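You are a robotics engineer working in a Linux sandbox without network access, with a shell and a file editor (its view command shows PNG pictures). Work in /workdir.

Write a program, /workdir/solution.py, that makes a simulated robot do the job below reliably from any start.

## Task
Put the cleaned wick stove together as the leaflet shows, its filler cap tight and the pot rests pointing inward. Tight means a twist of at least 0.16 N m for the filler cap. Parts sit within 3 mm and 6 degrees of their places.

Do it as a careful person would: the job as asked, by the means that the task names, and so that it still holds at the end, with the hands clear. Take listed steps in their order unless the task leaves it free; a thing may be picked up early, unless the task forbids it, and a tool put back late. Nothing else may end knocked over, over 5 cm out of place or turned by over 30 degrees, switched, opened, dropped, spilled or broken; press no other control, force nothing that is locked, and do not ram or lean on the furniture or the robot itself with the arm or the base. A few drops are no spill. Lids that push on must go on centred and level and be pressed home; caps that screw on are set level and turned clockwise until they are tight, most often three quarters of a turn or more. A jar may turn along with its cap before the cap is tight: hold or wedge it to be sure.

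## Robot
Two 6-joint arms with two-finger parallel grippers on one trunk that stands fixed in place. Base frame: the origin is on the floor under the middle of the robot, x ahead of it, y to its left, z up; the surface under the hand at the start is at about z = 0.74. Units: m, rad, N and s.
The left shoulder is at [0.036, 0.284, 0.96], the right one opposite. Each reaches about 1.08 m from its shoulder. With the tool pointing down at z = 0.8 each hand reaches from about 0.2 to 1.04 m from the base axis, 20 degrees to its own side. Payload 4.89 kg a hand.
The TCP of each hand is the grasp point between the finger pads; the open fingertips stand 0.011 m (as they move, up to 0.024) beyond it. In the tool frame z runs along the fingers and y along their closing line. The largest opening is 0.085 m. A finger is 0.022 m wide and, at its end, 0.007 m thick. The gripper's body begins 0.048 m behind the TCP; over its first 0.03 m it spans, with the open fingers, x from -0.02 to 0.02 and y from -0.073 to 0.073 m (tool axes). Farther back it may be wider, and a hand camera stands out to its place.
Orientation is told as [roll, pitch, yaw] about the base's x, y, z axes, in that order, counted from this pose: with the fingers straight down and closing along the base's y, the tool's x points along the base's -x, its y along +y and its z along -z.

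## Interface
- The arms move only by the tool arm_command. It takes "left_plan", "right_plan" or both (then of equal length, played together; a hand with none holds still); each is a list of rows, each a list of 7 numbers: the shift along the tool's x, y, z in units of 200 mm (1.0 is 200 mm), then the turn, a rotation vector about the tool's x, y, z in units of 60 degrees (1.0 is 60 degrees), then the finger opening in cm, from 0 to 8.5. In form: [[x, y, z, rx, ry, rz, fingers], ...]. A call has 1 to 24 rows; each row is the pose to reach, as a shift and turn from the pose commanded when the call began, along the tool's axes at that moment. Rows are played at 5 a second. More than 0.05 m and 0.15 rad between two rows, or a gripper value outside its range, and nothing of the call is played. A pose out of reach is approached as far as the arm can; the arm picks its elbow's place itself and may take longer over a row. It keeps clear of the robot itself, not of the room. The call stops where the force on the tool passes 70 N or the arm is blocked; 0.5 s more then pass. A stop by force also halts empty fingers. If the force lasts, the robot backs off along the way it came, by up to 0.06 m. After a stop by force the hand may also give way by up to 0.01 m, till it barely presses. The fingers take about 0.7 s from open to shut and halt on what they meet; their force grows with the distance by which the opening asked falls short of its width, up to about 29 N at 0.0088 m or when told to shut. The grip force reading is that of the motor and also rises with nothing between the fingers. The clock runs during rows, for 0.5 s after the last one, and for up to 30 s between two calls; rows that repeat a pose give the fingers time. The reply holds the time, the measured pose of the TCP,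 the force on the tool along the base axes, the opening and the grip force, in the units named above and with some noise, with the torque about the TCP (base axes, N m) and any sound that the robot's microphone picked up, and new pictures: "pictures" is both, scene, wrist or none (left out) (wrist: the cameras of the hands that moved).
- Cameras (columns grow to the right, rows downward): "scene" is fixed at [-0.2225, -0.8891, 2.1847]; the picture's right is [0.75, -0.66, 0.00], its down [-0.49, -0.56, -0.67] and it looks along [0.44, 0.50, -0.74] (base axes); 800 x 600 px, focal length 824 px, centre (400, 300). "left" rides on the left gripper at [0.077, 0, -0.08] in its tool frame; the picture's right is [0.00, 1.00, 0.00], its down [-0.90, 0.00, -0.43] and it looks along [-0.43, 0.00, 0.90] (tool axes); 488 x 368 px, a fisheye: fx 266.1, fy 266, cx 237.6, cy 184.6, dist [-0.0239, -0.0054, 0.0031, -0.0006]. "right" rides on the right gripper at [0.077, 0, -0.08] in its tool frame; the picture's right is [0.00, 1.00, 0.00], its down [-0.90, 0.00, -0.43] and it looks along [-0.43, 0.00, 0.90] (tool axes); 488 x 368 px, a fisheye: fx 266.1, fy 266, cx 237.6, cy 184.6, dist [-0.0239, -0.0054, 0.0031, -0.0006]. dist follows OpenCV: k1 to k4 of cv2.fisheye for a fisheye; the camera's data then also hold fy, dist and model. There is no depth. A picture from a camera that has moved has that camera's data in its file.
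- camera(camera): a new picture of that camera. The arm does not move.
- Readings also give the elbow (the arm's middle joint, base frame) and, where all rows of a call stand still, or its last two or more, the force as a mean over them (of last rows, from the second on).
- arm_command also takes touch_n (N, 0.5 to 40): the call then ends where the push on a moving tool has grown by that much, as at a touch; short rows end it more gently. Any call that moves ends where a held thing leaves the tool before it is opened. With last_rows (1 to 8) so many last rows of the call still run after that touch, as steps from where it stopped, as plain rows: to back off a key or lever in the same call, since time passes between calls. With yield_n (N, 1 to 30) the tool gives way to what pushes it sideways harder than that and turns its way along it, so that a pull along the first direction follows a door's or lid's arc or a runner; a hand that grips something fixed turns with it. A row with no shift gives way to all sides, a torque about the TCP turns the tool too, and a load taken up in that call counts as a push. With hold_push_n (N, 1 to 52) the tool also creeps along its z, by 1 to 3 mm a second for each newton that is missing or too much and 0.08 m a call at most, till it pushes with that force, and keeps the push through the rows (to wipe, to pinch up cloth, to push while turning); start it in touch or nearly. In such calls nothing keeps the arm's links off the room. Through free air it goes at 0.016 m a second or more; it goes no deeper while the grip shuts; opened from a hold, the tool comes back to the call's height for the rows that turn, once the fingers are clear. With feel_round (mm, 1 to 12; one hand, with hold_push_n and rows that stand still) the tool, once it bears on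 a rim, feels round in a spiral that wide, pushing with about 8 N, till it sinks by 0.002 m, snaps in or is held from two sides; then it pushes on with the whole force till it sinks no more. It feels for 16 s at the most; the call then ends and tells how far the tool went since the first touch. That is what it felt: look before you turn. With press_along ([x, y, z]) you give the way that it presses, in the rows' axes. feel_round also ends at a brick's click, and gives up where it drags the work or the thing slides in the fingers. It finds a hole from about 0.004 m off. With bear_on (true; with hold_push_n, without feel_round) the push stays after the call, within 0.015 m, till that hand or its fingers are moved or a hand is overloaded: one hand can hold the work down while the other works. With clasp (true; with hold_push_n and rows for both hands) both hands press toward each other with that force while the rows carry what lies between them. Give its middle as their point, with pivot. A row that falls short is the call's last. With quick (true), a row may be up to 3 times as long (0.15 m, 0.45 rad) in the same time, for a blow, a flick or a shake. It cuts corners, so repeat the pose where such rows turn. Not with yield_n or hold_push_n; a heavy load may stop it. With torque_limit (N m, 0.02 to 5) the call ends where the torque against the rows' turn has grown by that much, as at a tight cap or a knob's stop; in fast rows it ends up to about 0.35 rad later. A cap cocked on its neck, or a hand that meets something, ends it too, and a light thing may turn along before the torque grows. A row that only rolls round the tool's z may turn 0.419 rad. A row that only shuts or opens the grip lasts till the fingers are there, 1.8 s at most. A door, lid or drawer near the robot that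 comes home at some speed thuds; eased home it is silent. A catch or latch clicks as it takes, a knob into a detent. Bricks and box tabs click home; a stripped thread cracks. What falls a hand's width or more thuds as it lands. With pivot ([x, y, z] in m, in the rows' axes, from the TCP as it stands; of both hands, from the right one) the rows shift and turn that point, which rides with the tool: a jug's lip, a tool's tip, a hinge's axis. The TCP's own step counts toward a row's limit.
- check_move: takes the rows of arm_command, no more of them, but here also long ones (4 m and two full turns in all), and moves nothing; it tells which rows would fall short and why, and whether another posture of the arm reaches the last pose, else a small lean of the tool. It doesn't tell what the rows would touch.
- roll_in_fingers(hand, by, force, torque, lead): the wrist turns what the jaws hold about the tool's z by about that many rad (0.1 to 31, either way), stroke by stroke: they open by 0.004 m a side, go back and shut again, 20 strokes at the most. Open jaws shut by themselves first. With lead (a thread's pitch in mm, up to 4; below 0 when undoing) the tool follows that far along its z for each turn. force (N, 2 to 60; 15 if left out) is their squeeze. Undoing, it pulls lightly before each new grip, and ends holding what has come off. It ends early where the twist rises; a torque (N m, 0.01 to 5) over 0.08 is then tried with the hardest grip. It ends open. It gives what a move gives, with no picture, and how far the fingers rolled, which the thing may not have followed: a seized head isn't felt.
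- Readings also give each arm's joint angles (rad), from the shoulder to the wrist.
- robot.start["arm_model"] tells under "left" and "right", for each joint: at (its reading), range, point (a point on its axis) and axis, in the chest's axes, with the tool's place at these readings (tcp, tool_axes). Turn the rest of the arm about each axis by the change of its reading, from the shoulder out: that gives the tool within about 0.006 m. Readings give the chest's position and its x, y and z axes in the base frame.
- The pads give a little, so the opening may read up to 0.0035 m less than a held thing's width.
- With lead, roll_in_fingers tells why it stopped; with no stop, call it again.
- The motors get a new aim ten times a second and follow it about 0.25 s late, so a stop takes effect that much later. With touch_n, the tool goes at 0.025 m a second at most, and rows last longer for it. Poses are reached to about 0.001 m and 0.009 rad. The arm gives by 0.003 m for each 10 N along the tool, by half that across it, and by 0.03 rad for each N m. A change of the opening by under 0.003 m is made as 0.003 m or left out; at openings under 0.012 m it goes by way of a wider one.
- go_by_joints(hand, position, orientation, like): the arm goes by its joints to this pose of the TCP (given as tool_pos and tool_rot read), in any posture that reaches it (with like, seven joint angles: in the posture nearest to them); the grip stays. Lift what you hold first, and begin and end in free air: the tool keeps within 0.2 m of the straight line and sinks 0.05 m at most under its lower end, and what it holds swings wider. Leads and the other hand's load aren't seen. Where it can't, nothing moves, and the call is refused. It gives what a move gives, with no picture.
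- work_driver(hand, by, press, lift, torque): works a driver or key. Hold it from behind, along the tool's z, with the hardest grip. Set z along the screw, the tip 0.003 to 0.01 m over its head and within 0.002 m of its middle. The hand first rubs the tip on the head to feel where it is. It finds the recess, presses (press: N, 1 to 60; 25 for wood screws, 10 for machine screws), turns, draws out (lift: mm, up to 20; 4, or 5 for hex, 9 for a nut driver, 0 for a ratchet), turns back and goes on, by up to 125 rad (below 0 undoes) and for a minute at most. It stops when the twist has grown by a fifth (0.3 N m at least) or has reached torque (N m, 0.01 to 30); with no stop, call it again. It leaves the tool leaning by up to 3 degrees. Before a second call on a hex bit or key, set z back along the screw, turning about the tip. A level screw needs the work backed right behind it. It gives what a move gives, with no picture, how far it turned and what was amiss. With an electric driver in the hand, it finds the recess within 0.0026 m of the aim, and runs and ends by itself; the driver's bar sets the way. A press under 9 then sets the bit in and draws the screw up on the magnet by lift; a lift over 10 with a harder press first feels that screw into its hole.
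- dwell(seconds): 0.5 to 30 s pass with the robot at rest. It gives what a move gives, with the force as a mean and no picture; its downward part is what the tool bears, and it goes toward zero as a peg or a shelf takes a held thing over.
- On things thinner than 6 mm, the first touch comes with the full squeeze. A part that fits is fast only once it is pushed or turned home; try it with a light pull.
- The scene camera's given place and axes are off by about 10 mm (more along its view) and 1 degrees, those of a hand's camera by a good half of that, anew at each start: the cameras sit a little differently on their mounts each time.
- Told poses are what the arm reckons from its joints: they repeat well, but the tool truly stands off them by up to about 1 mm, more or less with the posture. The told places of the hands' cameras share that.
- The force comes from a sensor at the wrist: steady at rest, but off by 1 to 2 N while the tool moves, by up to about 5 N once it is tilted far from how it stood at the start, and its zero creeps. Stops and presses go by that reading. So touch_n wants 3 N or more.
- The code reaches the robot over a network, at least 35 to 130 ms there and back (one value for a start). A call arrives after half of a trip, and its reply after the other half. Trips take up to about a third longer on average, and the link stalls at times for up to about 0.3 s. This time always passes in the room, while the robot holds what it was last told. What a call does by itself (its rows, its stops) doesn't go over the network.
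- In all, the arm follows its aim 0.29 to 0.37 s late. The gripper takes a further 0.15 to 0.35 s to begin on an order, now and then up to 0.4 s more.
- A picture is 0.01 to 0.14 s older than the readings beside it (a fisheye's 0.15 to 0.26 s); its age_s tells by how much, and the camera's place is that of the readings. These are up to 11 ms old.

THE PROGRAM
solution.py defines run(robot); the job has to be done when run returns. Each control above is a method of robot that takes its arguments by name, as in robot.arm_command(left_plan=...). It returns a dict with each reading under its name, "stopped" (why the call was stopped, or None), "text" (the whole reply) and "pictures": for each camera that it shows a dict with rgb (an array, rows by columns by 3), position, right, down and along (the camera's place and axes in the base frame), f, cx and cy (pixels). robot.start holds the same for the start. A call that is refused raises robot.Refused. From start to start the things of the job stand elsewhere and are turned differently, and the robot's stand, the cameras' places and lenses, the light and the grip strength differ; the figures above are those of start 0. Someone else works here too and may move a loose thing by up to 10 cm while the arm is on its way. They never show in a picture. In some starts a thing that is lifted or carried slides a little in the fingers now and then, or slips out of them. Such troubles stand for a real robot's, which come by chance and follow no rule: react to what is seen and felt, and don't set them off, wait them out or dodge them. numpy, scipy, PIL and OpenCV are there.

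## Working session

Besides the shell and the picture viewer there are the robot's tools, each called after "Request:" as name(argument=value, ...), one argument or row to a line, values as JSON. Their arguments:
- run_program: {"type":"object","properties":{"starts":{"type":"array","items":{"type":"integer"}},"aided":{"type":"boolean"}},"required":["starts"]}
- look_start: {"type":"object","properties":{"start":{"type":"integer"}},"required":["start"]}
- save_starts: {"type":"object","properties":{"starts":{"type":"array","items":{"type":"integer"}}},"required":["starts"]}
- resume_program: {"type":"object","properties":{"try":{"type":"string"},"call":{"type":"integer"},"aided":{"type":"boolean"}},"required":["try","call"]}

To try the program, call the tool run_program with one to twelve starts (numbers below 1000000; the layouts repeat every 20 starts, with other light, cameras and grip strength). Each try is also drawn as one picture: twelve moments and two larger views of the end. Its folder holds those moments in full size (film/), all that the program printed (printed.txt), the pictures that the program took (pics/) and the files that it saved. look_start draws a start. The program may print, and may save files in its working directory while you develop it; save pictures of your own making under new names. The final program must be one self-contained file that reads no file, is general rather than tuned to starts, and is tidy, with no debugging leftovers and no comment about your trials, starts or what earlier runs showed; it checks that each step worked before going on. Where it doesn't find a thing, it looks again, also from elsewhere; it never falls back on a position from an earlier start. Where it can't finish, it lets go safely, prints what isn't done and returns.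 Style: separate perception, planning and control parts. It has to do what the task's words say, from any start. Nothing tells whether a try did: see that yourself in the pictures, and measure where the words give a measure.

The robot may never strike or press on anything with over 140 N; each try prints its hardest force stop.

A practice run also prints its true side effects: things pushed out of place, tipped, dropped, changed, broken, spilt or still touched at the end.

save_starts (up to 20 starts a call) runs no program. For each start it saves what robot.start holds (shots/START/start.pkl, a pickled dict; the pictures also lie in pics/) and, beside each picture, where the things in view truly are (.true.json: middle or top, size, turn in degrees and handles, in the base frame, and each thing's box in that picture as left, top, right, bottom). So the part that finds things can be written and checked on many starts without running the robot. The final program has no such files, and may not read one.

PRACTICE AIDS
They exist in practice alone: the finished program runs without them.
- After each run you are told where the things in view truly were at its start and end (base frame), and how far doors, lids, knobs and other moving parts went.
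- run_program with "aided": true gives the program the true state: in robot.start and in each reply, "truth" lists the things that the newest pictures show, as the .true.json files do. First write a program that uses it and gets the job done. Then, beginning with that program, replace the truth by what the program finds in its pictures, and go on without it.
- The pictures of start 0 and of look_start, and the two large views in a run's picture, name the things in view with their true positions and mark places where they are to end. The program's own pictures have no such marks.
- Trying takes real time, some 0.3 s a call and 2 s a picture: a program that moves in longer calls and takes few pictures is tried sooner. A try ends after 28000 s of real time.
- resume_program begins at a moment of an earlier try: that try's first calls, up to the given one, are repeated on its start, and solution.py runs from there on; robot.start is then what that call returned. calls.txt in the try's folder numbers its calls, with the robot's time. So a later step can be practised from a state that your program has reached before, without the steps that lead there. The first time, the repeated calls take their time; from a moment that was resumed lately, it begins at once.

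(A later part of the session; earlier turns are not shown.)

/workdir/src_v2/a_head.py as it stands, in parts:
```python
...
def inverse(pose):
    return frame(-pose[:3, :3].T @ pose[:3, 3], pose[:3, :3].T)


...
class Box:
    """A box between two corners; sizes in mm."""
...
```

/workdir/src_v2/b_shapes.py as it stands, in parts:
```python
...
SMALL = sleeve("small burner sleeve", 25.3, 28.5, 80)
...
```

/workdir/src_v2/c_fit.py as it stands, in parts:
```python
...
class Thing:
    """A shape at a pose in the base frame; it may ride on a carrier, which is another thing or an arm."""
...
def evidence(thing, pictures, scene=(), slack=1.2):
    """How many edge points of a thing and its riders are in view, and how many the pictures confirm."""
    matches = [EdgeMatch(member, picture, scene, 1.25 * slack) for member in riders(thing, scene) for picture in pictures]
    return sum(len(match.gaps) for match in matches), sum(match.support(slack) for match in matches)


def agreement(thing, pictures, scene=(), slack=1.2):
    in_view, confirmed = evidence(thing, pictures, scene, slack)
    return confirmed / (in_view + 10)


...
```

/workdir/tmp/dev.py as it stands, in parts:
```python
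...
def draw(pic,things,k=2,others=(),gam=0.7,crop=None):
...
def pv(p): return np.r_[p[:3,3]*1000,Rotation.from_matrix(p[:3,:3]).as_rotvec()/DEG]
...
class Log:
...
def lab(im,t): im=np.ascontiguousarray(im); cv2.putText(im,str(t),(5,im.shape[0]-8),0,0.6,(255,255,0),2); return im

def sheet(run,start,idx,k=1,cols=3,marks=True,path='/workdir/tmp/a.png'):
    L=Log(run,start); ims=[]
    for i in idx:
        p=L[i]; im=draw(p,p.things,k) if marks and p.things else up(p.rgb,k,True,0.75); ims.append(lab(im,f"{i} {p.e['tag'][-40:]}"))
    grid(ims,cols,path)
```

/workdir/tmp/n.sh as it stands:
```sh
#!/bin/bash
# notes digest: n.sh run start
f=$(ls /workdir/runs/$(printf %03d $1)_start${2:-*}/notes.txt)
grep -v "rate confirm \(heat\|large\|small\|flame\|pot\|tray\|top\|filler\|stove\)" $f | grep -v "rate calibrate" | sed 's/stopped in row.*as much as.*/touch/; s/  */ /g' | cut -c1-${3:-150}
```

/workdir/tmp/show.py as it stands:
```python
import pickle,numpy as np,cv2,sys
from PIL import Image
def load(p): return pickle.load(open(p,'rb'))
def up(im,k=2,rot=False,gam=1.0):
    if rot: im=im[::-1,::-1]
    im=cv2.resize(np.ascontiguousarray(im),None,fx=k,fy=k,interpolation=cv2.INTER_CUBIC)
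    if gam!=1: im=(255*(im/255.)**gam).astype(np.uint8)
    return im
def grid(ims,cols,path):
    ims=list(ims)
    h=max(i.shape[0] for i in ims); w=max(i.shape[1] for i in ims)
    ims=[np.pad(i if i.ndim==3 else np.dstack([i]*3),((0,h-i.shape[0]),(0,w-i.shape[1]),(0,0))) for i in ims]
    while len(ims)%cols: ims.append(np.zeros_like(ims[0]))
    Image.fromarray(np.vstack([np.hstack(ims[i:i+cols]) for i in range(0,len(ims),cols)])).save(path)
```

View /workdir/tmp/a.png

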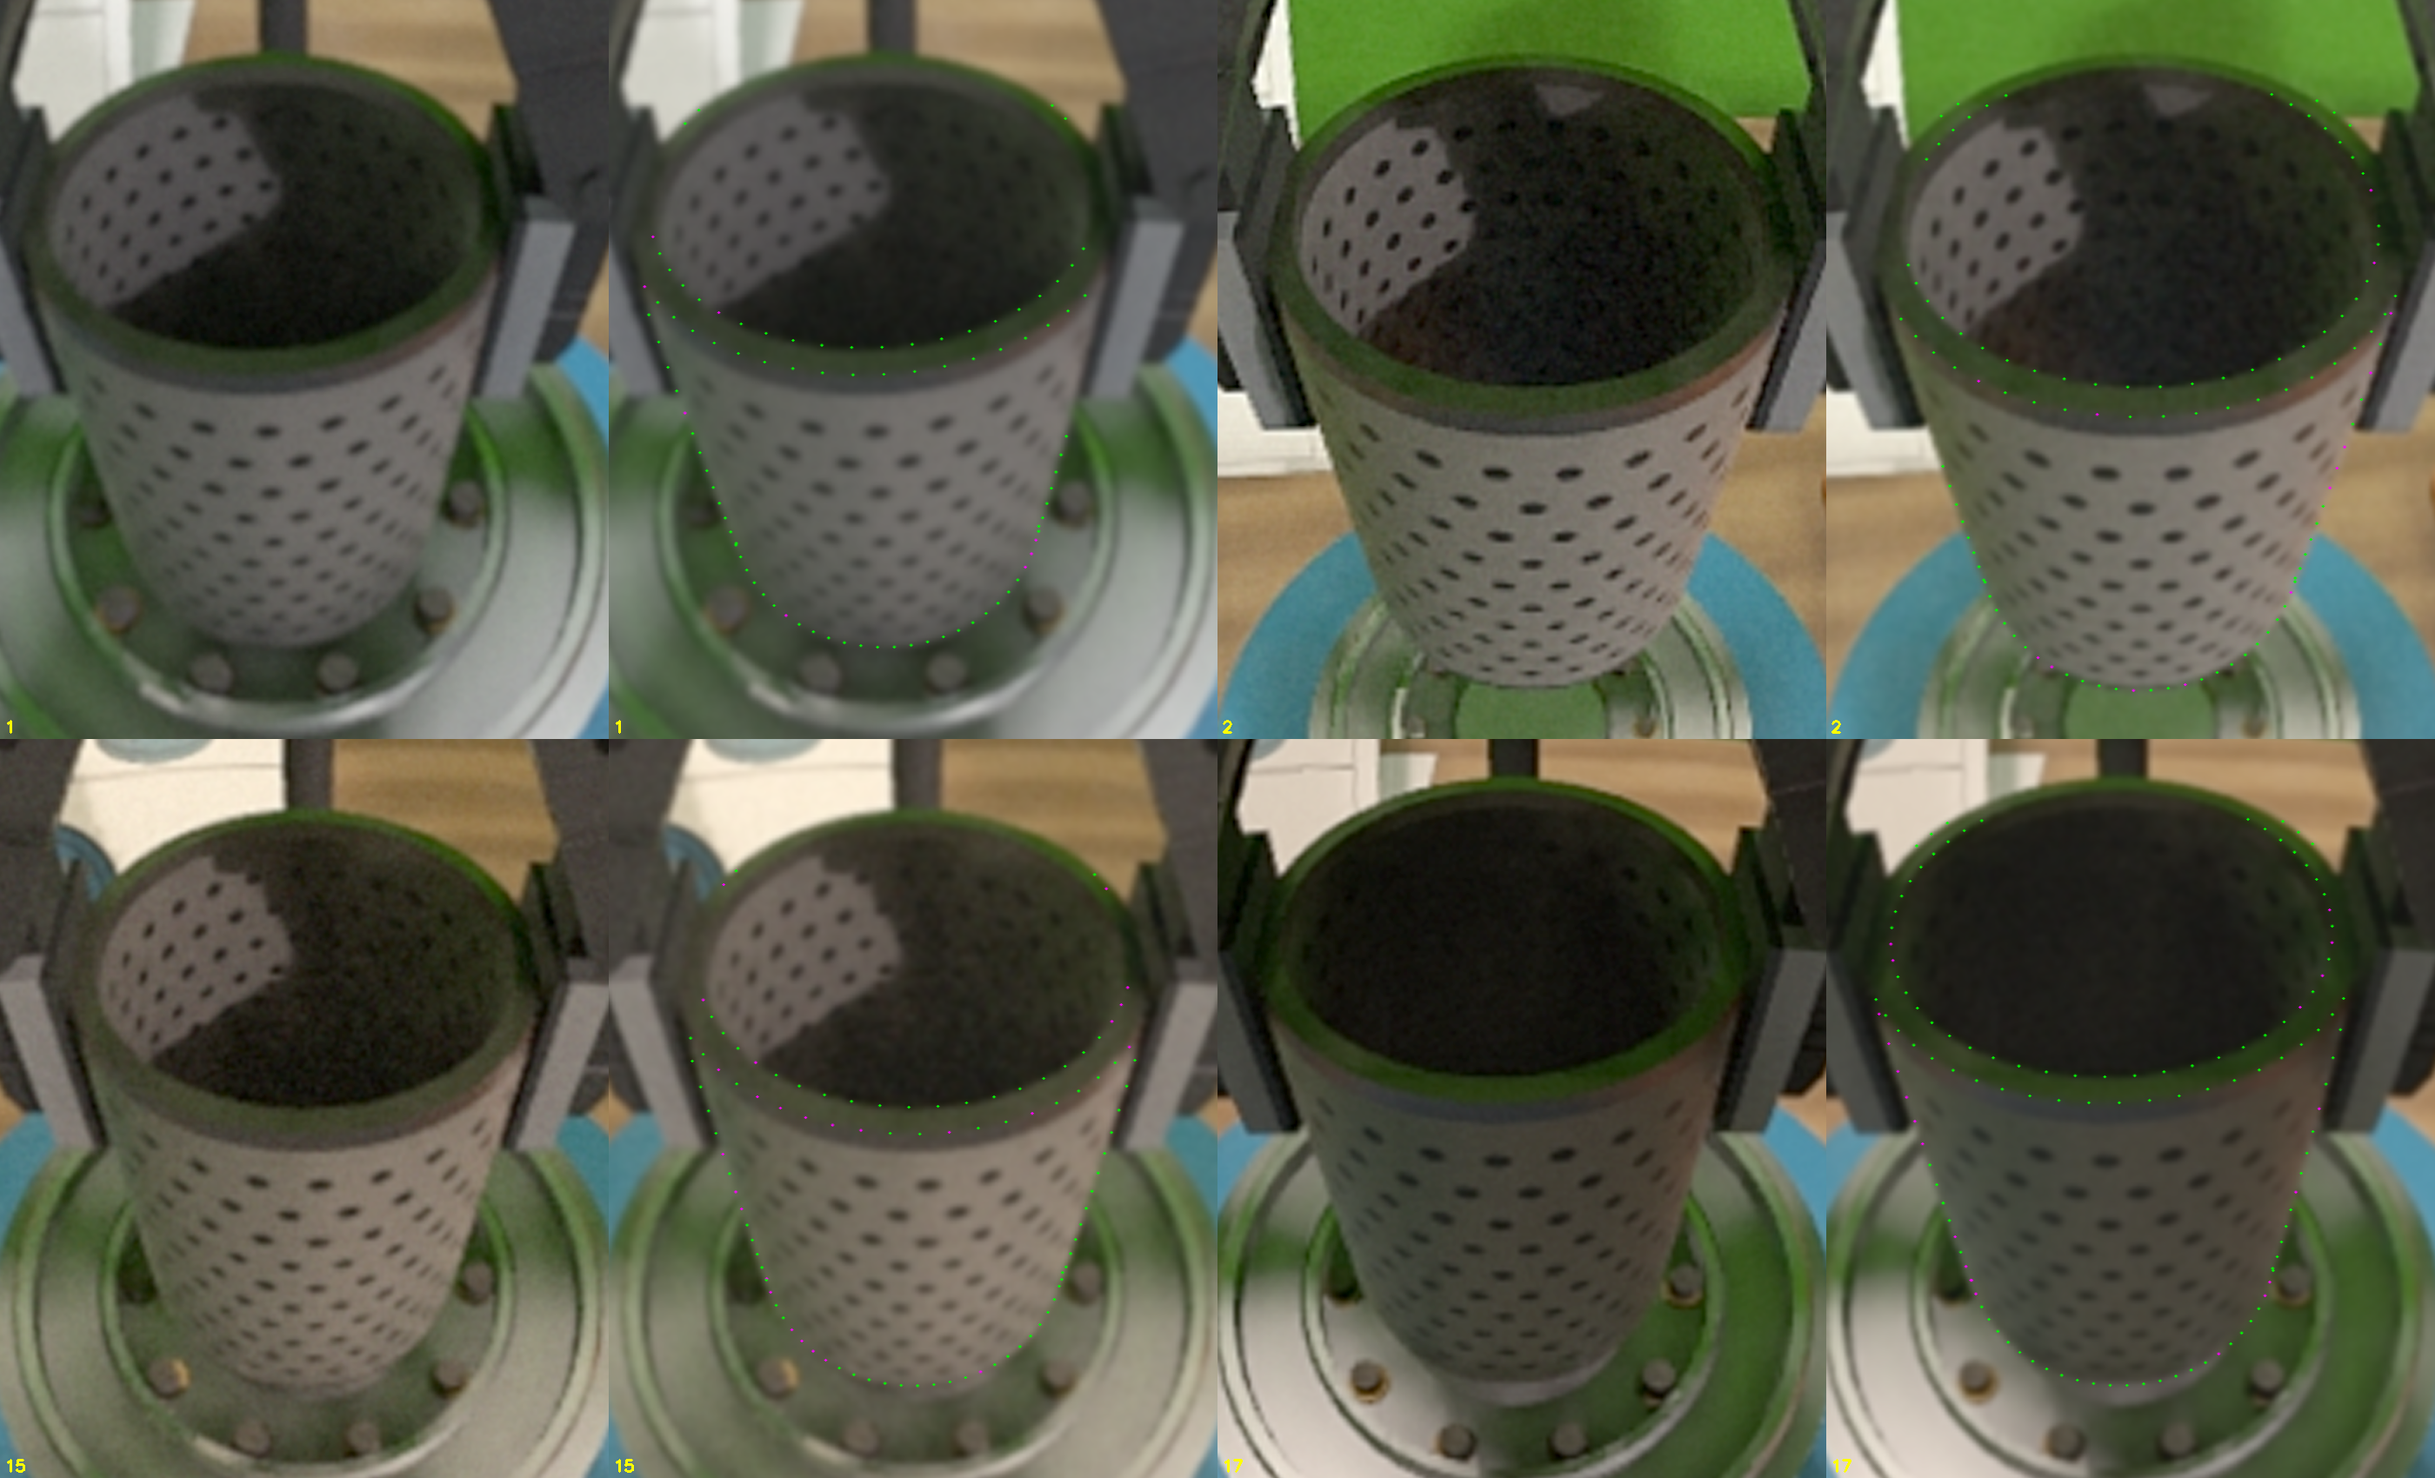

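```bash
cd /workdir; python3 - <<'E'
exec(open('tmp/dev.py').read())
for s in (1,2,15):
    L=Log(19,s)
    for k in range(len(L)):
        p=L[k]
        if p.held is not None and p.held.shape is SMALL and k<45:
            print(s,k,p.e['tag'][-30:],'cam',pv(inverse(p.tool)@p.told)[:3],'tool',pv(p.tool)[:3],'held',pv(inverse(p.tool)@p.held.pose)[:3],p.focal,pv(p.mount.pose), p.e['data'].get('age_s'))
E
```

```text
1 29 carry_out/pick/grasp cam [ 77.04   0.3  -80.16] tool [582.3 -20.5 861.7] held [ 0.03 -0.09 67.59] [266.1 266. ] [-4.8  -2.73 -7.92 -0.05 -0.07 -0.37] 0.235
1 30 do_step/carry_out/pick cam [ 76.45   0.53 -80.62] tool [583.8 -20.5 831.6] held [ 0.1   0.18 66.43] [266.1 266. ] [-4.8  -2.73 -7.92 -0.05 -0.07 -0.37] 0.229
1 31 carry_out/set_on/look_at_work cam [ 76.74   0.25 -80.31] tool [ 680.9  174.7 1046.2] held [ 0.07  0.12 66.83] [266.1 266. ] [-4.8  -2.73 -7.92 -0.05 -0.07 -0.37] 0.236
1 32 carry_out/set_on/look_at_work cam [ 76.59   0.1  -80.32] tool [679.1 175.  938.6] held [ 0.75 -0.05 63.25] [266.1 266. ] [-4.8  -2.73 -7.92 -0.05 -0.07 -0.37] 0.241
1 33 carry_out/set_on/look_at_work cam [ 76.82   0.17 -80.3 ] tool [681.5 175.4 918.2] held [ 1.19 -0.06 62.93] [266.1 266. ] [-4.8  -2.73 -7.92 -0.05 -0.07 -0.37] 0.234
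1 34 carry_out/set_on/look_at_work cam [ 76.72   0.47 -80.51] tool [680.8 175.2 928.6] held [ 1.05  0.24 62.61] [266.1 266. ] [-4.8  -2.73 -7.92 -0.05 -0.07 -0.37] 0.235
1 35 carry_out/set_on/look_at_work cam [ 76.52   0.01 -80.31] tool [681.7 175.3 918.2] held [ 0.96  0.03 62.9 ] [266.1 266. ] [-4.8  -2.73 -7.92 -0.05 -0.07 -0.37] 0.258
1 36 carry_out/set_on/look_at_work cam [ 76.62   0.41 -80.51] tool [681.4 175.  928.6] held [ 0.93  0.4  62.69] [266.1 266. ] [-4.8  -2.73 -7.92 -0.05 -0.07 -0.37] 0.239
1 37 carry_out/set_on/look_at_work cam [ 76.68   0.43 -80.56] tool [682.6 175.4 918.3] held [ 1.59  0.06 62.66] [266.1 266. ] [-4.8  -2.73 -7.92 -0.05 -0.07 -0.37] 0.239
1 38 carry_out/set_on/look_at_work cam [ 76.77   0.33 -80.16] tool [682.4 175.5 929.1] held [ 1.62 -0.08 62.97] [266.1 266. ] [-4.8  -2.73 -7.92 -0.05 -0.07 -0.37] 0.253
1 39 carry_out/set_on/look_at_work cam [ 76.48   0.14 -80.45] tool [680.  176.  918.2] held [ 1.55 -0.27 62.72] [266.1 266. ] [-4.8  -2.73 -7.92 -0.05 -0.07 -0.37] 0.247
1 40 carry_out/set_on/look_at_work cam [ 76.66   0.44 -80.37] tool [679.7 175.8 928.7] held [ 1.78  0.07 62.9 ] [266.1 266. ] [-4.8  -2.73 -7.92 -0.05 -0.07 -0.37] 0.227
1 41 carry_out/set_on/look_at_work cam [ 76.6    0.41 -80.32] tool [681.  176.4 918.1] held [ 1.61  0.07 62.97] [266.1 266. ] [-4.8  -2.73 -7.92 -0.05 -0.07 -0.37] 0.241
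1 42 carry_out/set_on/look_at_work cam [ 76.51   0.21 -80.22] tool [681.2 177.  928.9] held [ 1.46 -0.12 63.15] [266.1 266. ] [-4.8  -2.73 -7.92 -0.05 -0.07 -0.37] 0.255
1 43 carry_out/set_on/look_at_work cam [ 76.75   0.24 -80.27] tool [680.3 174.5 918.1] held [ 1.88 -0.04 63.1 ] [266.1 266. ] [-4.8  -2.73 -7.92 -0.05 -0.07 -0.37] 0.236
1 44 carry_out/set_on/look_at_work cam [ 76.77   0.76 -80.28] tool [680.3 174.3 928.7] held [ 1.72  0.3  63.11] [266.1 266. ] [-4.8  -2.73 -7.92 -0.05 -0.07 -0.37] 0.259
2 29 carry_out/pick/grasp cam [ 77.31   0.17 -80.45] tool [ 583.6 -120.1  862.5] held [-0.22 -0.49 67.92] [266.1 266. ] [ 1.01  1.89  2.15 -0.72  0.33 -0.05] 0.198
2 35 carry_out/pick/grasp cam [ 77.05   0.2  -80.93] tool [ 575.6 -126.7  861.3] held [ 0.15 -0.39 67.33] [266.1 266. ] [ 1.01  1.89  2.15 -0.72  0.33 -0.05] 0.177
2 36 do_step/carry_out/pick cam [ 77.16   0.37 -80.49] tool [ 576.  -127.7  832.5] held [ 0.13  0.32 67.08] [266.1 266. ] [ 1.01  1.89  2.15 -0.72  0.33 -0.05] 0.191
2 37 carry_out/set_on/look_at_work cam [ 77.32   0.03 -80.29] tool [ 656.4   86.3 1046.9] held [ 0.26  0.37 67.29] [266.1 266. ] [ 1.01  1.89  2.15 -0.72  0.33 -0.05] 0.186
2 38 carry_out/set_on/look_at_work cam [ 77.15   0.34 -80.65] tool [655.5  86.6 939.6] held [ 0.75  0.44 66.66] [266.1 266. ] [ 1.01  1.89  2.15 -0.72  0.33 -0.05] 0.193
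15 29 carry_out/pick/grasp cam [ 76.54   0.29 -80.85] tool [633.  -69.3 861.4] held [-0.36 -0.44 67.36] [266.1 266. ] [ -0.02  -0.93 -10.82   0.26   0.    -0.22] 0.231
15 30 do_step/carry_out/pick cam [ 76.69   0.23 -80.69] tool [633.5 -69.4 830.9] held [-0.41 -0.11 67.23] [266.1 266. ] [ -0.02  -0.93 -10.82   0.26   0.    -0.22] 0.23
15 31 carry_out/set_on/look_at_work cam [ 76.65   0.37 -80.81] tool [ 721.6  121.4 1046.8] held [-0.06 -0.07 63.97] [266.1 266. ] [ -0.02  -0.93 -10.82   0.26   0.    -0.22] 0.239
15 32 carry_out/set_on/look_at_work cam [ 76.65  -0.02 -80.66] tool [723.5 121.2 934.6] held [ 0.05 -0.03 63.55] [266.1 266. ] [ -0.02  -0.93 -10.82   0.26   0.    -0.22] 0.241
15 33 carry_out/set_on/look_at_work cam [ 76.13  -0.   -80.75] tool [723.5 121.2 918. ] held [-0.33 -0.07 63.71] [266.1 266. ] [ -0.02  -0.93 -10.82   0.26   0.    -0.22] 0.244
15 34 carry_out/set_on/look_at_work cam [ 76.69   0.19 -80.28] tool [723.4 121.2 928.8] held [ 0.16  0.11 63.88] [266.1 266. ] [ -0.02  -0.93 -10.82   0.26   0.    -0.22] 0.222
15 35 carry_out/set_on/look_at_work cam [ 76.21  -0.15 -80.42] tool [723.6 121.4 918. ] held [-0.27 -0.1  63.66] [266.1 266. ] [ -0.02  -0.93 -10.82   0.26   0.    -0.22] 0.24
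15 36 carry_out/set_on/look_at_work cam [ 76.37   0.18 -80.65] tool [723.7 121.1 928.6] held [-0.33  0.02 63.62] [266.1 266. ] [ -0.02  -0.93 -10.82   0.26   0.    -0.22] 0.228
15 37 carry_out/set_on/look_at_work cam [ 76.62   0.04 -80.81] tool [724.7 120.8 918.1] held [ 0.57  0.02 63.8 ] [266.1 266. ] [ -0.02  -0.93 -10.82   0.26   0.    -0.22] 0.223
15 38 carry_out/set_on/look_at_work cam [ 76.62   0.04 -80.41] tool [724.7 120.8 928.8] held [ 0.47 -0.01 63.63] [266.1 266. ] [ -0.02  -0.93 -10.82   0.26   0.    -0.22] 0.234
15 39 carry_out/set_on/look_at_work cam [ 76.62  -0.16 -80.71] tool [722.4 121.  917.8] held [ 0.45 -0.2  63.59] [266.1 266. ] [ -0.02  -0.93 -10.82   0.26   0.    -0.22] 0.219
15 40 carry_out/set_on/look_at_work cam [ 76.62  -0.06 -80.51] tool [722.3 120.8 928.8] held [ 0.58 -0.13 63.68] [266.1 266. ] [ -0.02  -0.93 -10.82   0.26   0.    -0.22] 0.24
15 41 carry_out/set_on/look_at_work cam [ 76.64   0.04 -80.83] tool [723.9 121.9 917.8] held [ 0.67  0.02 63.58] [266.1 266. ] [ -0.02  -0.93 -10.82   0.26   0.    -0.22] 0.239
15 42 carry_out/set_on/look_at_work cam [ 76.64   0.21 -80.83] tool [723.7 123.  928.6] held [ 0.51 -0.05 63.5 ] [266.1 266. ] [ -0.02  -0.93 -10.82   0.26   0.    -0.22] 0.226
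15 43 carry_out/set_on/look_at_work cam [ 76.59   0.12 -80.69] tool [723.1 119.9 917.8] held [ 0.66  0.01 63.69] [266.1 266. ] [ -0.02  -0.93 -10.82   0.26   0.    -0.22] 0.222
15 44 carry_out/set_on/look_at_work cam [ 76.22  -0.12 -80.52] tool [722.6 120.1 929. ] held [ 0.14 -0.15 64.05] [266.1 266. ] [ -0.02  -0.93 -10.82   0.26   0.    -0.22] 0.243
```

```bash
cd /workdir; python3 - <<'E'
exec(open('tmp/dev.py').read())
L=Log(19,15); ims=[]
for i,j in ((30,30),(31,30),(31,31),(33,33)):
    p=L[i]; q=L[j]; t=Thing(SMALL,p.tool@inverse(q.tool)@q.held.pose); print(agreement(t,[p]),evidence(t,[p])); p.hand=p.hand[:0]+[Box((0,0,-500),(1,1,-499))]
    print(i,j,agreement(t,[p]))
    b=draw(p,[t],5)
    ims+=[lab(b[130:950,850:1600],(i,j))]
grid(ims,2,'tmp/a.png')
E
```

```text
0.6290759161487712 (109, 74.86003402170378)
30 30 0.628641687236821
0.5556753362281511 (109, 66.12536501114998)
31 30 0.5699188031637562
0.6245842678361236 (98, 67.45510092630136)
31 31 0.48678491792767276
0.5821411472589021 (97, 62.28910275670252)
33 33 0.4711491531947056
```

View /workdir/tmp/a.png

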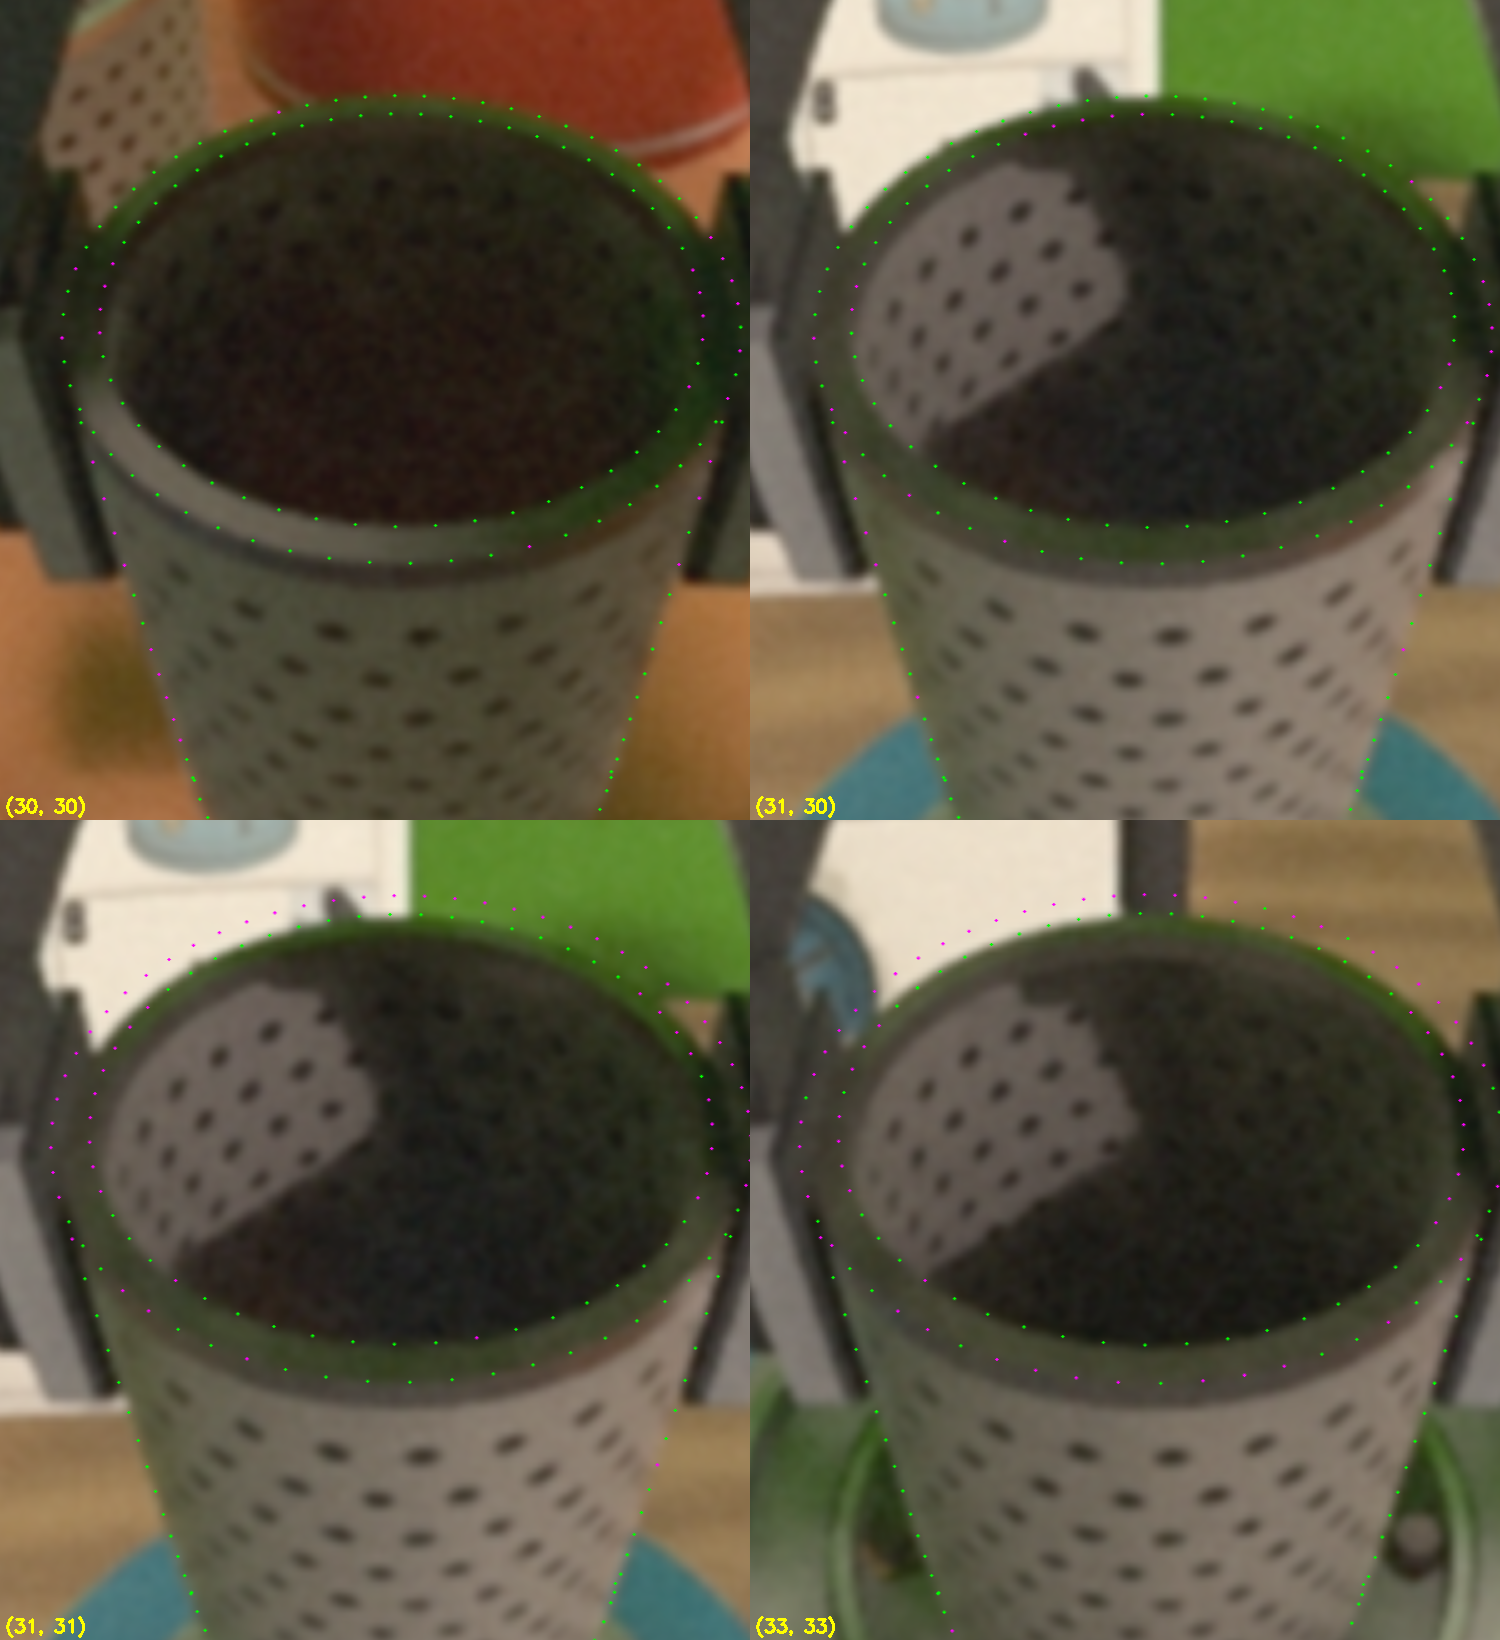

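```bash
cd /workdir; for s in 11 18; do echo "=== $s"; tmp/n.sh 19 $s 190 | grep -B7 -A9 SETBACK | cut -d' ' -f2,4-; done
```

```text
=== 11
525.5 c268 p64 rate follow_held heat shield [616.6 96.7 851.2 -1.2 0.9 -0.5] 0.57
525.5 c268 p64 rate follow_tank stove tank [618.7 98.9 740.8 -0. 0. -0.6] 0.66
525.5 c268 p64 gap 0.71
530.1 c271 p65 rate follow_tank stove tank [618.7 99.1 740.9 -0. 0. -0.6] 0.60
530.1 c271 p65 rate check_seated heat shield [616.6 96.6 851.8 -1.6 0.8 -0.4] 0.59
530.1 c271 p65 seated heat shield [-2. -2.3 1.2 -1.6 0.8 0.2] 0.59
530.1 c271 p65 rate check_seated heat shield [616.6 96.6 851.8 -1.6 0.8 -0.4] 0.59
530.1 c271 p65 SETBACK the heat shield doesn't sit right
536.7 c277 p68 rate follow_tank stove tank [619.2 99. 740. -0. 0. -0.5] 0.59
536.7 c277 p68 plan top plate left [661.8 365.3 769.4 0.6 0.4 38.8] 0.19 False
547.3 c280 p69 rate follow_tank stove tank [618.9 97.8 741.9 -0. 0. -0.5] 0.67
569.9 c291 p72 stop left [661.5 365.4 791.5 -0.1 0.2 38.6] w 0.00 F [ 0. 0.4 -0.5] Tz 0.00 stopped in row 6 (left hand): the held thing left the tool; the commanded pose is now the 
569.9 c291 p72 SETBACK the part slipped out of the fingers
582.2 c299 p75 rate follow_tank stove tank [619.1 97.1 740.6 -0. 0. -0.5] 0.77
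582.2 c299 p75 finds top plate [613.6 425.4 745.6 0. -0. 8.7] 0.78
582.2 c299 p75 found top plate [613.6 425.4 745.6 0. -0. 8.7] 0.78
582.2 c299 p75 plan top plate left [663.5 363.2 770.8 0. -0. 38.7] 0.18 False
587.9 c301 p76 rate follow_tank stove tank [619.1 96.9 741.4 -0. 0. -0.5] 0.71
610.8 c313 p80 rate follow_held top plate [614.4 424.4 765.4 -0.1 0.4 8.9] 0.69
615.3 c315 p81 rate follow_held top plate [619.1 96.5 972. -1.7 -2.6 -0.7] 0.61
615.3 c315 p81 rate look_at_work stove tank [619.1 97.1 741.2 -0. 0. -0.5] 0.50
618.7 c318 p82 rate follow_held top plate [619.4 96.3 953. -3. -0.4 -0.6] 0.70
--
672.3 c351 p91 rate follow_tank stove tank [618.9 97.5 740.9 -0. 0. -0.8] 0.74
672.3 c351 p91 rate check_seated pot rest [655.2 34.2 935.4 0.7 0.1 -59.8] 0.73
672.3 c351 p91 seated pot rest [-0.5 0.5 -0. 0.6 0.4 0.5] 0.73
672.3 c351 p91 rate check_seated pot rest [655.2 34.2 935.4 0.7 0.1 -59.8] 0.73
672.3 c351 p91 plan pot rest left [549. 287. 775.2 0.8 -0.2 -0. ] 0.53 False
676.2 c353 p92 rate follow_tank stove tank [618.6 97.4 740.6 -0. 0. -0.6] 0.67
693.1 c360 p93 stop left [549.9 285.4 795.8 0.5 0.1 0.3] w 0.00 F [-0.1 0.3 -0.1] Tz 0.03 stopped in row 6 (left hand): the held thing left the tool; the commanded pose is now the 
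693.1 c360 p93 SETBACK the part slipped out of the fingers
704.6 c368 p96 rate follow_tank stove tank [619.1 97.1 740.4 -0. 0. -0.6] 0.73
704.6 c368 p96 finds pot rest [550.7 285.5 743.2 -0. 0. -0. ] 0.67
704.6 c368 p96 found pot rest [550.7 285.5 743.2 -0. 0. -0. ] 0.67
704.6 c368 p96 plan pot rest left [550.7 285.5 775.2 -0. 0. -0. ] 0.64 False
709.9 c370 p97 rate follow_tank stove tank [618.7 97.3 740.8 -0. 0. -0.6] 0.67
727.2 c378 p99 rate follow_held pot rest [551.2 285.1 765.1 0.3 -0.4 -0.8] 0.72
731.4 c380 p100 rate follow_held pot rest [655.4 160.8 979.2 -0.5 -0.3 60.5] 0.67
731.4 c380 p100 rate follow_tank stove tank [619.1 97.6 740.8 -0. 0. -0.8] 0.77
734.9 c383 p101 rate follow_held pot rest [655.1 160.7 961.9 -0.3 0.3 60. ] 0.67
=== 18
509.1 c245 p55 rate follow_tank stove tank [603.4 84.8 740.6 -0. -0. 2.8] 0.60
509.1 c245 p55 rate check_seated heat shield [603.7 84.2 850.5 -0.3 -0.1 2.8] 0.72
509.1 c245 p55 seated heat shield [ 0.4 -1. -0.7 -0.3 -0.1 -0. ] 0.72
509.1 c245 p55 rate check_seated heat shield [603.7 84.2 850.5 -0.3 -0.1 2.8] 0.72
509.1 c245 p55 plan top plate left [652.6 358. 769.5 0.6 0.2 36.9] 0.21 False
518.8 c248 p56 rate follow_tank stove tank [603.7 86.2 742.1 -0. -0. 2.7] 0.41
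518.8 c248 p56 rate follow_tank stove tank [603.7 86.2 742.1 -0. -0. 2.7] 0.41
518.8 c248 p56 SETBACK the tank isn't where it was
536.6 c255 p59 rate follow_tank stove tank [603.4 85.7 740.8 -0. -0. 2.6] 0.60
536.6 c255 p59 plan top plate left [653.3 358.6 769.7 0.3 0.3 37.2] 0.19 False
546.7 c258 p60 rate follow_tank stove tank [603.5 86.3 741.9 -0. -0. 2.5] 0.42
546.7 c258 p60 rate follow_tank stove tank [603.5 86.3 741.9 -0. -0. 2.5] 0.42
573.5 c270 p64 rate follow_held top plate [606.9 422.1 764.2 -1.1 -0.1 7.2] 0.60
577.9 c272 p65 rate follow_held top plate [603.8 84.2 977. -0.2 -0.6 2.8] 0.60
577.9 c272 p65 rate look_at_work stove tank [603.8 84.9 741.1 -0. -0. 2.7] 0.49
581.5 c275 p66 rate follow_held top plate [603.4 84.4 958.6 0.1 -0.2 2.8] 0.61
581.5 c275 p66 rate look_at_work stove tank [603.8 84.9 741.1 -0. -0. 2.7] 0.48
```

```bash
cd /workdir; for s in 14 17; do echo "=== $s"; tmp/n.sh 19 $s 190 | grep -B5 -A7 SETBACK | cut -d' ' -f2,4-; done; tmp/n.sh 19 14 190 | awk '/plan filler/{f=1} f{print} /twist/{exit}' | cut -d' ' -f2,4- | head -30
```

```text
=== 14
360.9 c159 p31 rate check_seated filler cap [517.4 128.7 813.3 -0. 0. 1.9] 0.53
360.9 c159 p31 seated filler cap [ 0.2 -0. -0.4 -0. 0. 0. ] 0.53
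360.9 c159 p31 rate check_seated filler cap [517.4 128.7 813.3 -0. 0. 1.9] 0.53
360.9 c159 p31 plan small burner sleeve left [537. -66.6 812.6 -0.2 0.1 -45. ] 0.02 False
371.7 c162 p32 rate follow_tank stove tank [618.9 133. 741.1 0. 0. 1.8] 0.65
371.7 c162 p32 SETBACK something has been moved
390.0 c171 p35 rate follow_tank stove tank [617.6 132.4 741.5 0. 0. 1.9] 0.78
390.0 c171 p35 finds heat shield [ 651.5 -202.1 744.2 -0. 0. 0. ] 0.67
390.0 c171 p35 finds small burner sleeve [523.6 -78.3 745.5 -0. 0. -0. ] 0.77
390.0 c171 p35 finds tray [ 613. -186.4 735.3 0. 0. 1.8] 0.79
390.0 c171 p35 finds flame spreader [ 521.5 -136.1 743.6 -0. -0. 0. ] 0.78
390.0 c171 p35 found heat shield [ 651.5 -202.1 744.2 -0. 0. 0. ] 0.67
390.0 c171 p35 found small burner sleeve [523.6 -78.3 745.5 -0. 0. -0. ] 0.78
--
674.8 c321 p79 rate check_seated pot rest [657.3 71.3 935. 0.6 0.8 -57.7] 0.62
674.8 c321 p79 seated pot rest [-0.8 0.5 0.2 0.1 1. 0.6] 0.62
674.8 c321 p79 rate check_seated pot rest [657.3 71.3 935. 0.6 0.8 -57.7] 0.62
674.8 c321 p79 plan pot rest left [541.3 322.8 775.5 0.4 0.1 0.9] 0.60 False
678.7 c323 p80 rate follow_tank stove tank [618.1 133.4 740.8 0. 0. 1.8] 0.58
694.7 c329 p81 SETBACK the fingers didn't get the pot rest
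706.7 c337 p84 rate follow_tank stove tank [618.5 133.3 740.8 0. 0. 1.6] 0.65
706.7 c337 p84 finds pot rest [592. 402.6 743.8 0. -0. -24. ] 0.63
706.7 c337 p84 found pot rest [592. 402.6 743.8 0. -0. -24. ] 0.63
706.7 c337 p84 plan pot rest left [592. 402.6 775.8 0. -0. -24. ] 0.20 False
712.6 c339 p85 rate follow_tank stove tank [618.3 133. 740.9 0. 0. 1.4] 0.57
730.4 c347 p87 rate follow_held pot rest [592. 402.5 763.9 0.2 -0.2 -25.2] 0.67
735.6 c349 p88 rate follow_held pot rest [653. 197.2 980.5 -0.9 -0. 61.5] 0.61
=== 17
305.3 c136 p27 rate check_seated filler cap [564.2 26.9 813.5 0. 0.1 2.7] 0.59
305.3 c136 p27 seated filler cap [ 0.5 -0.2 -0.8 0. 0.1 0. ] 0.59
305.3 c136 p27 rate check_seated filler cap [564.2 26.9 813.5 0. 0.1 2.7] 0.59
305.3 c136 p27 plan small burner sleeve right [ 586.4 -168. 813.3 -0. 0.1 15. ] 0.20 False
308.8 c138 p28 rate follow_tank stove tank [664.2 31.9 742.6 0. 0. 2.7] 0.73
316.5 c141 p29 SETBACK the small burner sleeve isn't where it was
327.5 c149 p32 rate follow_tank stove tank [664.1 31.7 742.5 0. 0. 2.7] 0.74
327.5 c149 p32 finds small burner sleeve [ 636.6 -217.6 745.7 -0. -0. 0. ] 0.79
327.5 c149 p32 found small burner sleeve [ 636.6 -217.6 745.7 -0. -0. 0. ] 0.79
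327.5 c149 p32 plan small burner sleeve right [ 636.6 -217.6 813.1 -0. -0. 0. ] 0.44 False
332.0 c151 p33 rate follow_tank stove tank [664.1 31.5 742.5 0. 0. 2.7] 0.75
348.3 c159 p35 rate follow_held small burner sleeve [ 637. -217.7 766. 0.1 0. 0. ] 0.61
352.1 c161 p36 rate follow_held small burner sleeve [664.5 32.3 980.6 -0.3 0.2 2.4] 0.68
--
635.6 c311 p81 rate follow_tank stove tank [664. 30.9 740.4 -0. 0. 2.9] 0.69
644.6 c316 p81 stop left [703.6 -32.3 967.3 0.8 0.3 -57.3] w 14.00 F [0.4 0.6 1.4] Tz 0.00 touch
644.6 c317 p82 rate follow_held pot rest [703.4 -29.7 936.8 1.6 -1.1 -57. ] 0.32
644.6 c317 p82 rate follow_held pot rest [704.9 -31. 931.3 1.4 -0.9 -56.9] 0.20
644.6 c317 p82 rate follow_held pot rest [704.9 -30.9 924.7 0.9 1.7 -56.5] 0.18
644.6 c317 p82 SETBACK the pot rest isn't held as it should be
662.2 c322 p82 stop left [481.1 30.9 772. 0.1 0.5 -0.2] w 14.00 F [1. 0. 1.5] Tz -0.01 touch
681.0 c331 p85 rate follow_tank stove tank [664.2 31.8 742. -0. 0. 2.7] 0.75
681.0 c331 p85 plan pot rest right [480.2 31.4 772.1 -0.4 0. -0.1] 0.35 False
704.0 c341 p88 rate follow_held pot rest [480.3 30.8 760.4 0.2 -0.3 0. ] 0.65
708.3 c343 p89 rate follow_held pot rest [703.7 -31.8 981.8 -1. 0.2 -56.8] 0.64
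708.3 c343 p89 rate follow_tank stove tank [664.2 31.6 741.9 0. 0. 2.8] 0.75
712.0 c346 p90 rate follow_held pot rest [703.8 -30.6 962.5 0.3 -0.1 -57.4] 0.66
100.2 c44 p20 plan filler cap right [ 545.7 -296.5 769.3 -0. 0. 0. ] 1.76 False
129.5 c54 p23 rate follow_held filler cap [ 543.2 -295.2 763.2 0.1 -0. 0.1] 0.64
134.4 c56 p24 rate follow_held filler cap [510.7 127.7 985.4 1.1 -2.2 2.3] 0.39
134.4 c56 p24 rate follow_held filler cap [513.5 127.4 978.5 1.2 -1. 2.3] 0.39
134.4 c56 p24 rate follow_held filler cap [513.9 127.4 977.7 1.9 -1.3 2.3] 0.40
134.4 c56 p24 rate follow_tank stove tank [618.1 132.1 741.5 0. 0. 2. ] 0.75
143.7 c60 p25 rate follow_held filler cap [519. 128.7 832. 3. -0.5 2.3] 0.42
143.7 c60 p25 rate follow_held filler cap [519.5 128.7 831.3 3. -0.7 2.3] 0.44
143.7 c60 p25 rate follow_held filler cap [519.8 128.6 830.6 3. -0.8 2.3] 0.45
143.7 c60 p25 rate follow_tank stove tank [618. 132. 741.8 0. 0. 2. ] 0.56
150.8 c65 p25 stop right [521. 129.4 855.1 -3.8 3. 1.7] w 34.90 F [ 1.1 -1.5 0.9] Tz 0.01 touch
150.8 c66 p26 rate follow_held filler cap [517.7 128.1 825. 0.6 -1.3 2.3] 0.49
150.8 c66 p26 rate follow_held filler cap [518. 128.1 824.4 0.4 -1.3 2.3] 0.47
150.8 c66 p26 rate follow_held filler cap [518.6 127.8 823.4 -0. -1.5 2.3] 0.45
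150.8 c66 p26 rate follow_tank stove tank [617.9 132.1 741.9 0. 0. 2. ] 0.50
150.8 c66 p26 gap 5.88
154.4 c68 p27 rate follow_held filler cap [517.7 128.5 832.1 2.3 -2.9 1.7] 0.50
154.4 c68 p27 rate follow_held filler cap [518. 128.4 831.4 2.1 -2.9 1.7] 0.50
154.4 c68 p27 rate follow_held filler cap [518.5 128.1 830.4 1.7 -3. 1.7] 0.47
154.4 c68 p27 rate follow_tank stove tank [617.7 132.1 741.9 0. 0. 2.1] 0.53
163.8 c73 p27 stop right [522. 131.2 855.2 -6. 5.9 1.7] w 34.90 F [ 1. -1.5 0.8] Tz 0.02 touch
163.8 c74 p28 rate follow_held filler cap [517.7 128.7 825.4 0.8 -1.3 2.3] 0.56
163.8 c74 p28 rate follow_held filler cap [518. 128.5 824.6 0.5 -1.3 2.3] 0.54
163.8 c74 p28 rate follow_held filler cap [516.4 131.2 813.4 -1. -2.5 2.3] 0.19
163.8 c74 p28 rate follow_tank stove tank [617.9 132. 741.9 0. 0. 2.2] 0.46
163.8 c74 p28 gap 6.23
167.3 c76 p29 rate follow_held filler cap [517.6 128.9 832.6 1.1 -1.5 2.3] 0.54
167.3 c76 p29 rate follow_held filler cap [517.9 128.7 831.8 0.8 -1.5 2.3] 0.53
167.3 c76 p29 rate follow_held filler cap [518.2 128.6 831.1 0.6 -1.5 2.3] 0.50
167.3 c76 p29 rate follow_tank stove tank [618. 132.1 742. 0. 0. 2. ] 0.53
```

```bash
cd /workdir; python3 - <<'E'
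exec(open('tmp/dev.py').read())
sheet(19,14,[21,22,23,24,25,26,28,32,33,80,81,82],1,4,False)
E
tmp/n.sh 19 14 190 | awk '/p29 rate follow_tank/{f=1} f{print} /twist/{exit}' | cut -d' ' -f2,4- | head -30; grep -E "p3[2-5] " runs/019_start14/notes.txt | cut -c1-150
```

```text
167.3 c76 p29 rate follow_tank stove tank [618. 132.1 742. 0. 0. 2. ] 0.53
177.1 c81 p29 stop right [523.8 131.1 848.8 -6.9 7.6 1.1] w 34.90 F [-0.4 -1.2 1. ] Tz 0.00 touch
177.1 c82 p30 rate follow_held filler cap [518.6 128.1 819.1 0. -0. 1.7] 0.55
177.1 c82 p30 rate follow_held filler cap [518.9 127.9 818.4 -0.3 -0.2 1.7] 0.54
177.1 c82 p30 rate follow_held filler cap [519.2 127.7 817.7 -0.6 -0.2 1.7] 0.52
177.1 c82 p30 rate follow_tank stove tank [618. 132.2 742.1 0. 0. 2. ] 0.48
177.1 c82 p30 rate follow_tank stove tank [ 522.5 122.6 741.9 -0. 0. -124.3] 0.15
177.1 c82 p30 gap -0.25
342.7 c147 p30 stop right [518.4 130.1 840.5 0.2 0. 24.5] w 33.50 F [-0.1 -0.1 0.5] Tz -0.16 stopped in row 4 (right hand): the torque grew by the amount asked; the commanded pose i
344.3 c148 p30 twist 0.13 22.98 0.00
 371.7 r700/38 c162 p32       rate follow_tank stove tank [618.9 133.  741.1   0.    0.    1.8] 0.65
 371.7 r700/38 c162 p32       rate confirm heat shield [ 655.4 -232.3  744.    -0.     0.1   -0. ] 0.09
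 371.7 r700/38 c162 p32       rate confirm large burner sleeve [660.2 -89.3 745.   -0.1  -0.3  -0. ] 0.71
 371.7 r700/38 c162 p32       rate confirm small burner sleeve [537.  -65.  745.2  -0.5   0.1  -0. ] 0.12
 371.7 r700/38 c162 p32       rate confirm tray [ 616.9 -168.2  734.6    0.     0.   178.7] 0.19
 371.7 r700/38 c162 p32       rate confirm flame spreader [ 528.9 -196.6  743.7    0.2   -0.1    0. ] 0.04
 371.7 r700/38 c162 p32 SETBACK something has been moved
 390.0 r717/38 c171 p35       rate follow_tank stove tank [617.6 132.4 741.5   0.    0.    1.9] 0.78
 390.0 r717/38 c171 p35       rate confirm top plate [603.3 462.6 745.3   0.1   0.2   8.8] 0.65
 390.0 r717/38 c171 p35       rate confirm tray [613.1 432.9 737.1  -0.   -0.    0.8] 0.84
 390.0 r717/38 c171 p35       rate confirm pot rest [541.2 323.1 743.5   0.4   0.1   0.9] 0.73
 390.0 r718/38 c171 p35       rate confirm pot rest [623.3 324.1 743.4   0.2  -0.    0.8] 0.68
 390.0 r718/39 c171 p35       rate confirm pot rest [705.3 324.7 744.3   0.5  -0.2   0.9] 0.71
 390.0 r718/39 c171 p35       rate confirm large burner sleeve [658.5 -89.8 745.4  -0.    0.1  -0. ] 0.78
 390.0 r719/39 c171 p35 finds heat shield [ 651.5 -202.1  744.2   -0.     0.     0. ] 0.67
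 390.0 r719/40 c171 p35 finds small burner sleeve [523.6 -78.3 745.5  -0.    0.   -0. ] 0.77
 390.0 r719/40 c171 p35 finds tray [ 613.  -186.4  735.3    0.     0.     1.8] 0.79
 390.0 r719/40 c171 p35 finds flame spreader [ 521.5 -136.1  743.6   -0.    -0.     0. ] 0.78
 390.0 r719/40 c171 p35   found heat shield [ 651.5 -202.1  744.2   -0.     0.     0. ] 0.67
 390.0 r719/40 c171 p35   found small burner sleeve [523.6 -78.3 745.5  -0.    0.   -0. ] 0.78
 390.0 r719/40 c171 p35   found tray [ 613.  -186.4  735.3    0.     0.     1.8] 0.79
 390.0 r719/40 c171 p35   found flame spreader [ 521.5 -136.1  743.6   -0.    -0.     0. ] 0.78
 390.0 r720/41 c171 p35 plan small burner sleeve left [523.6 -78.3 812.9  -0.   -0.  -45. ] 0.01 False
```

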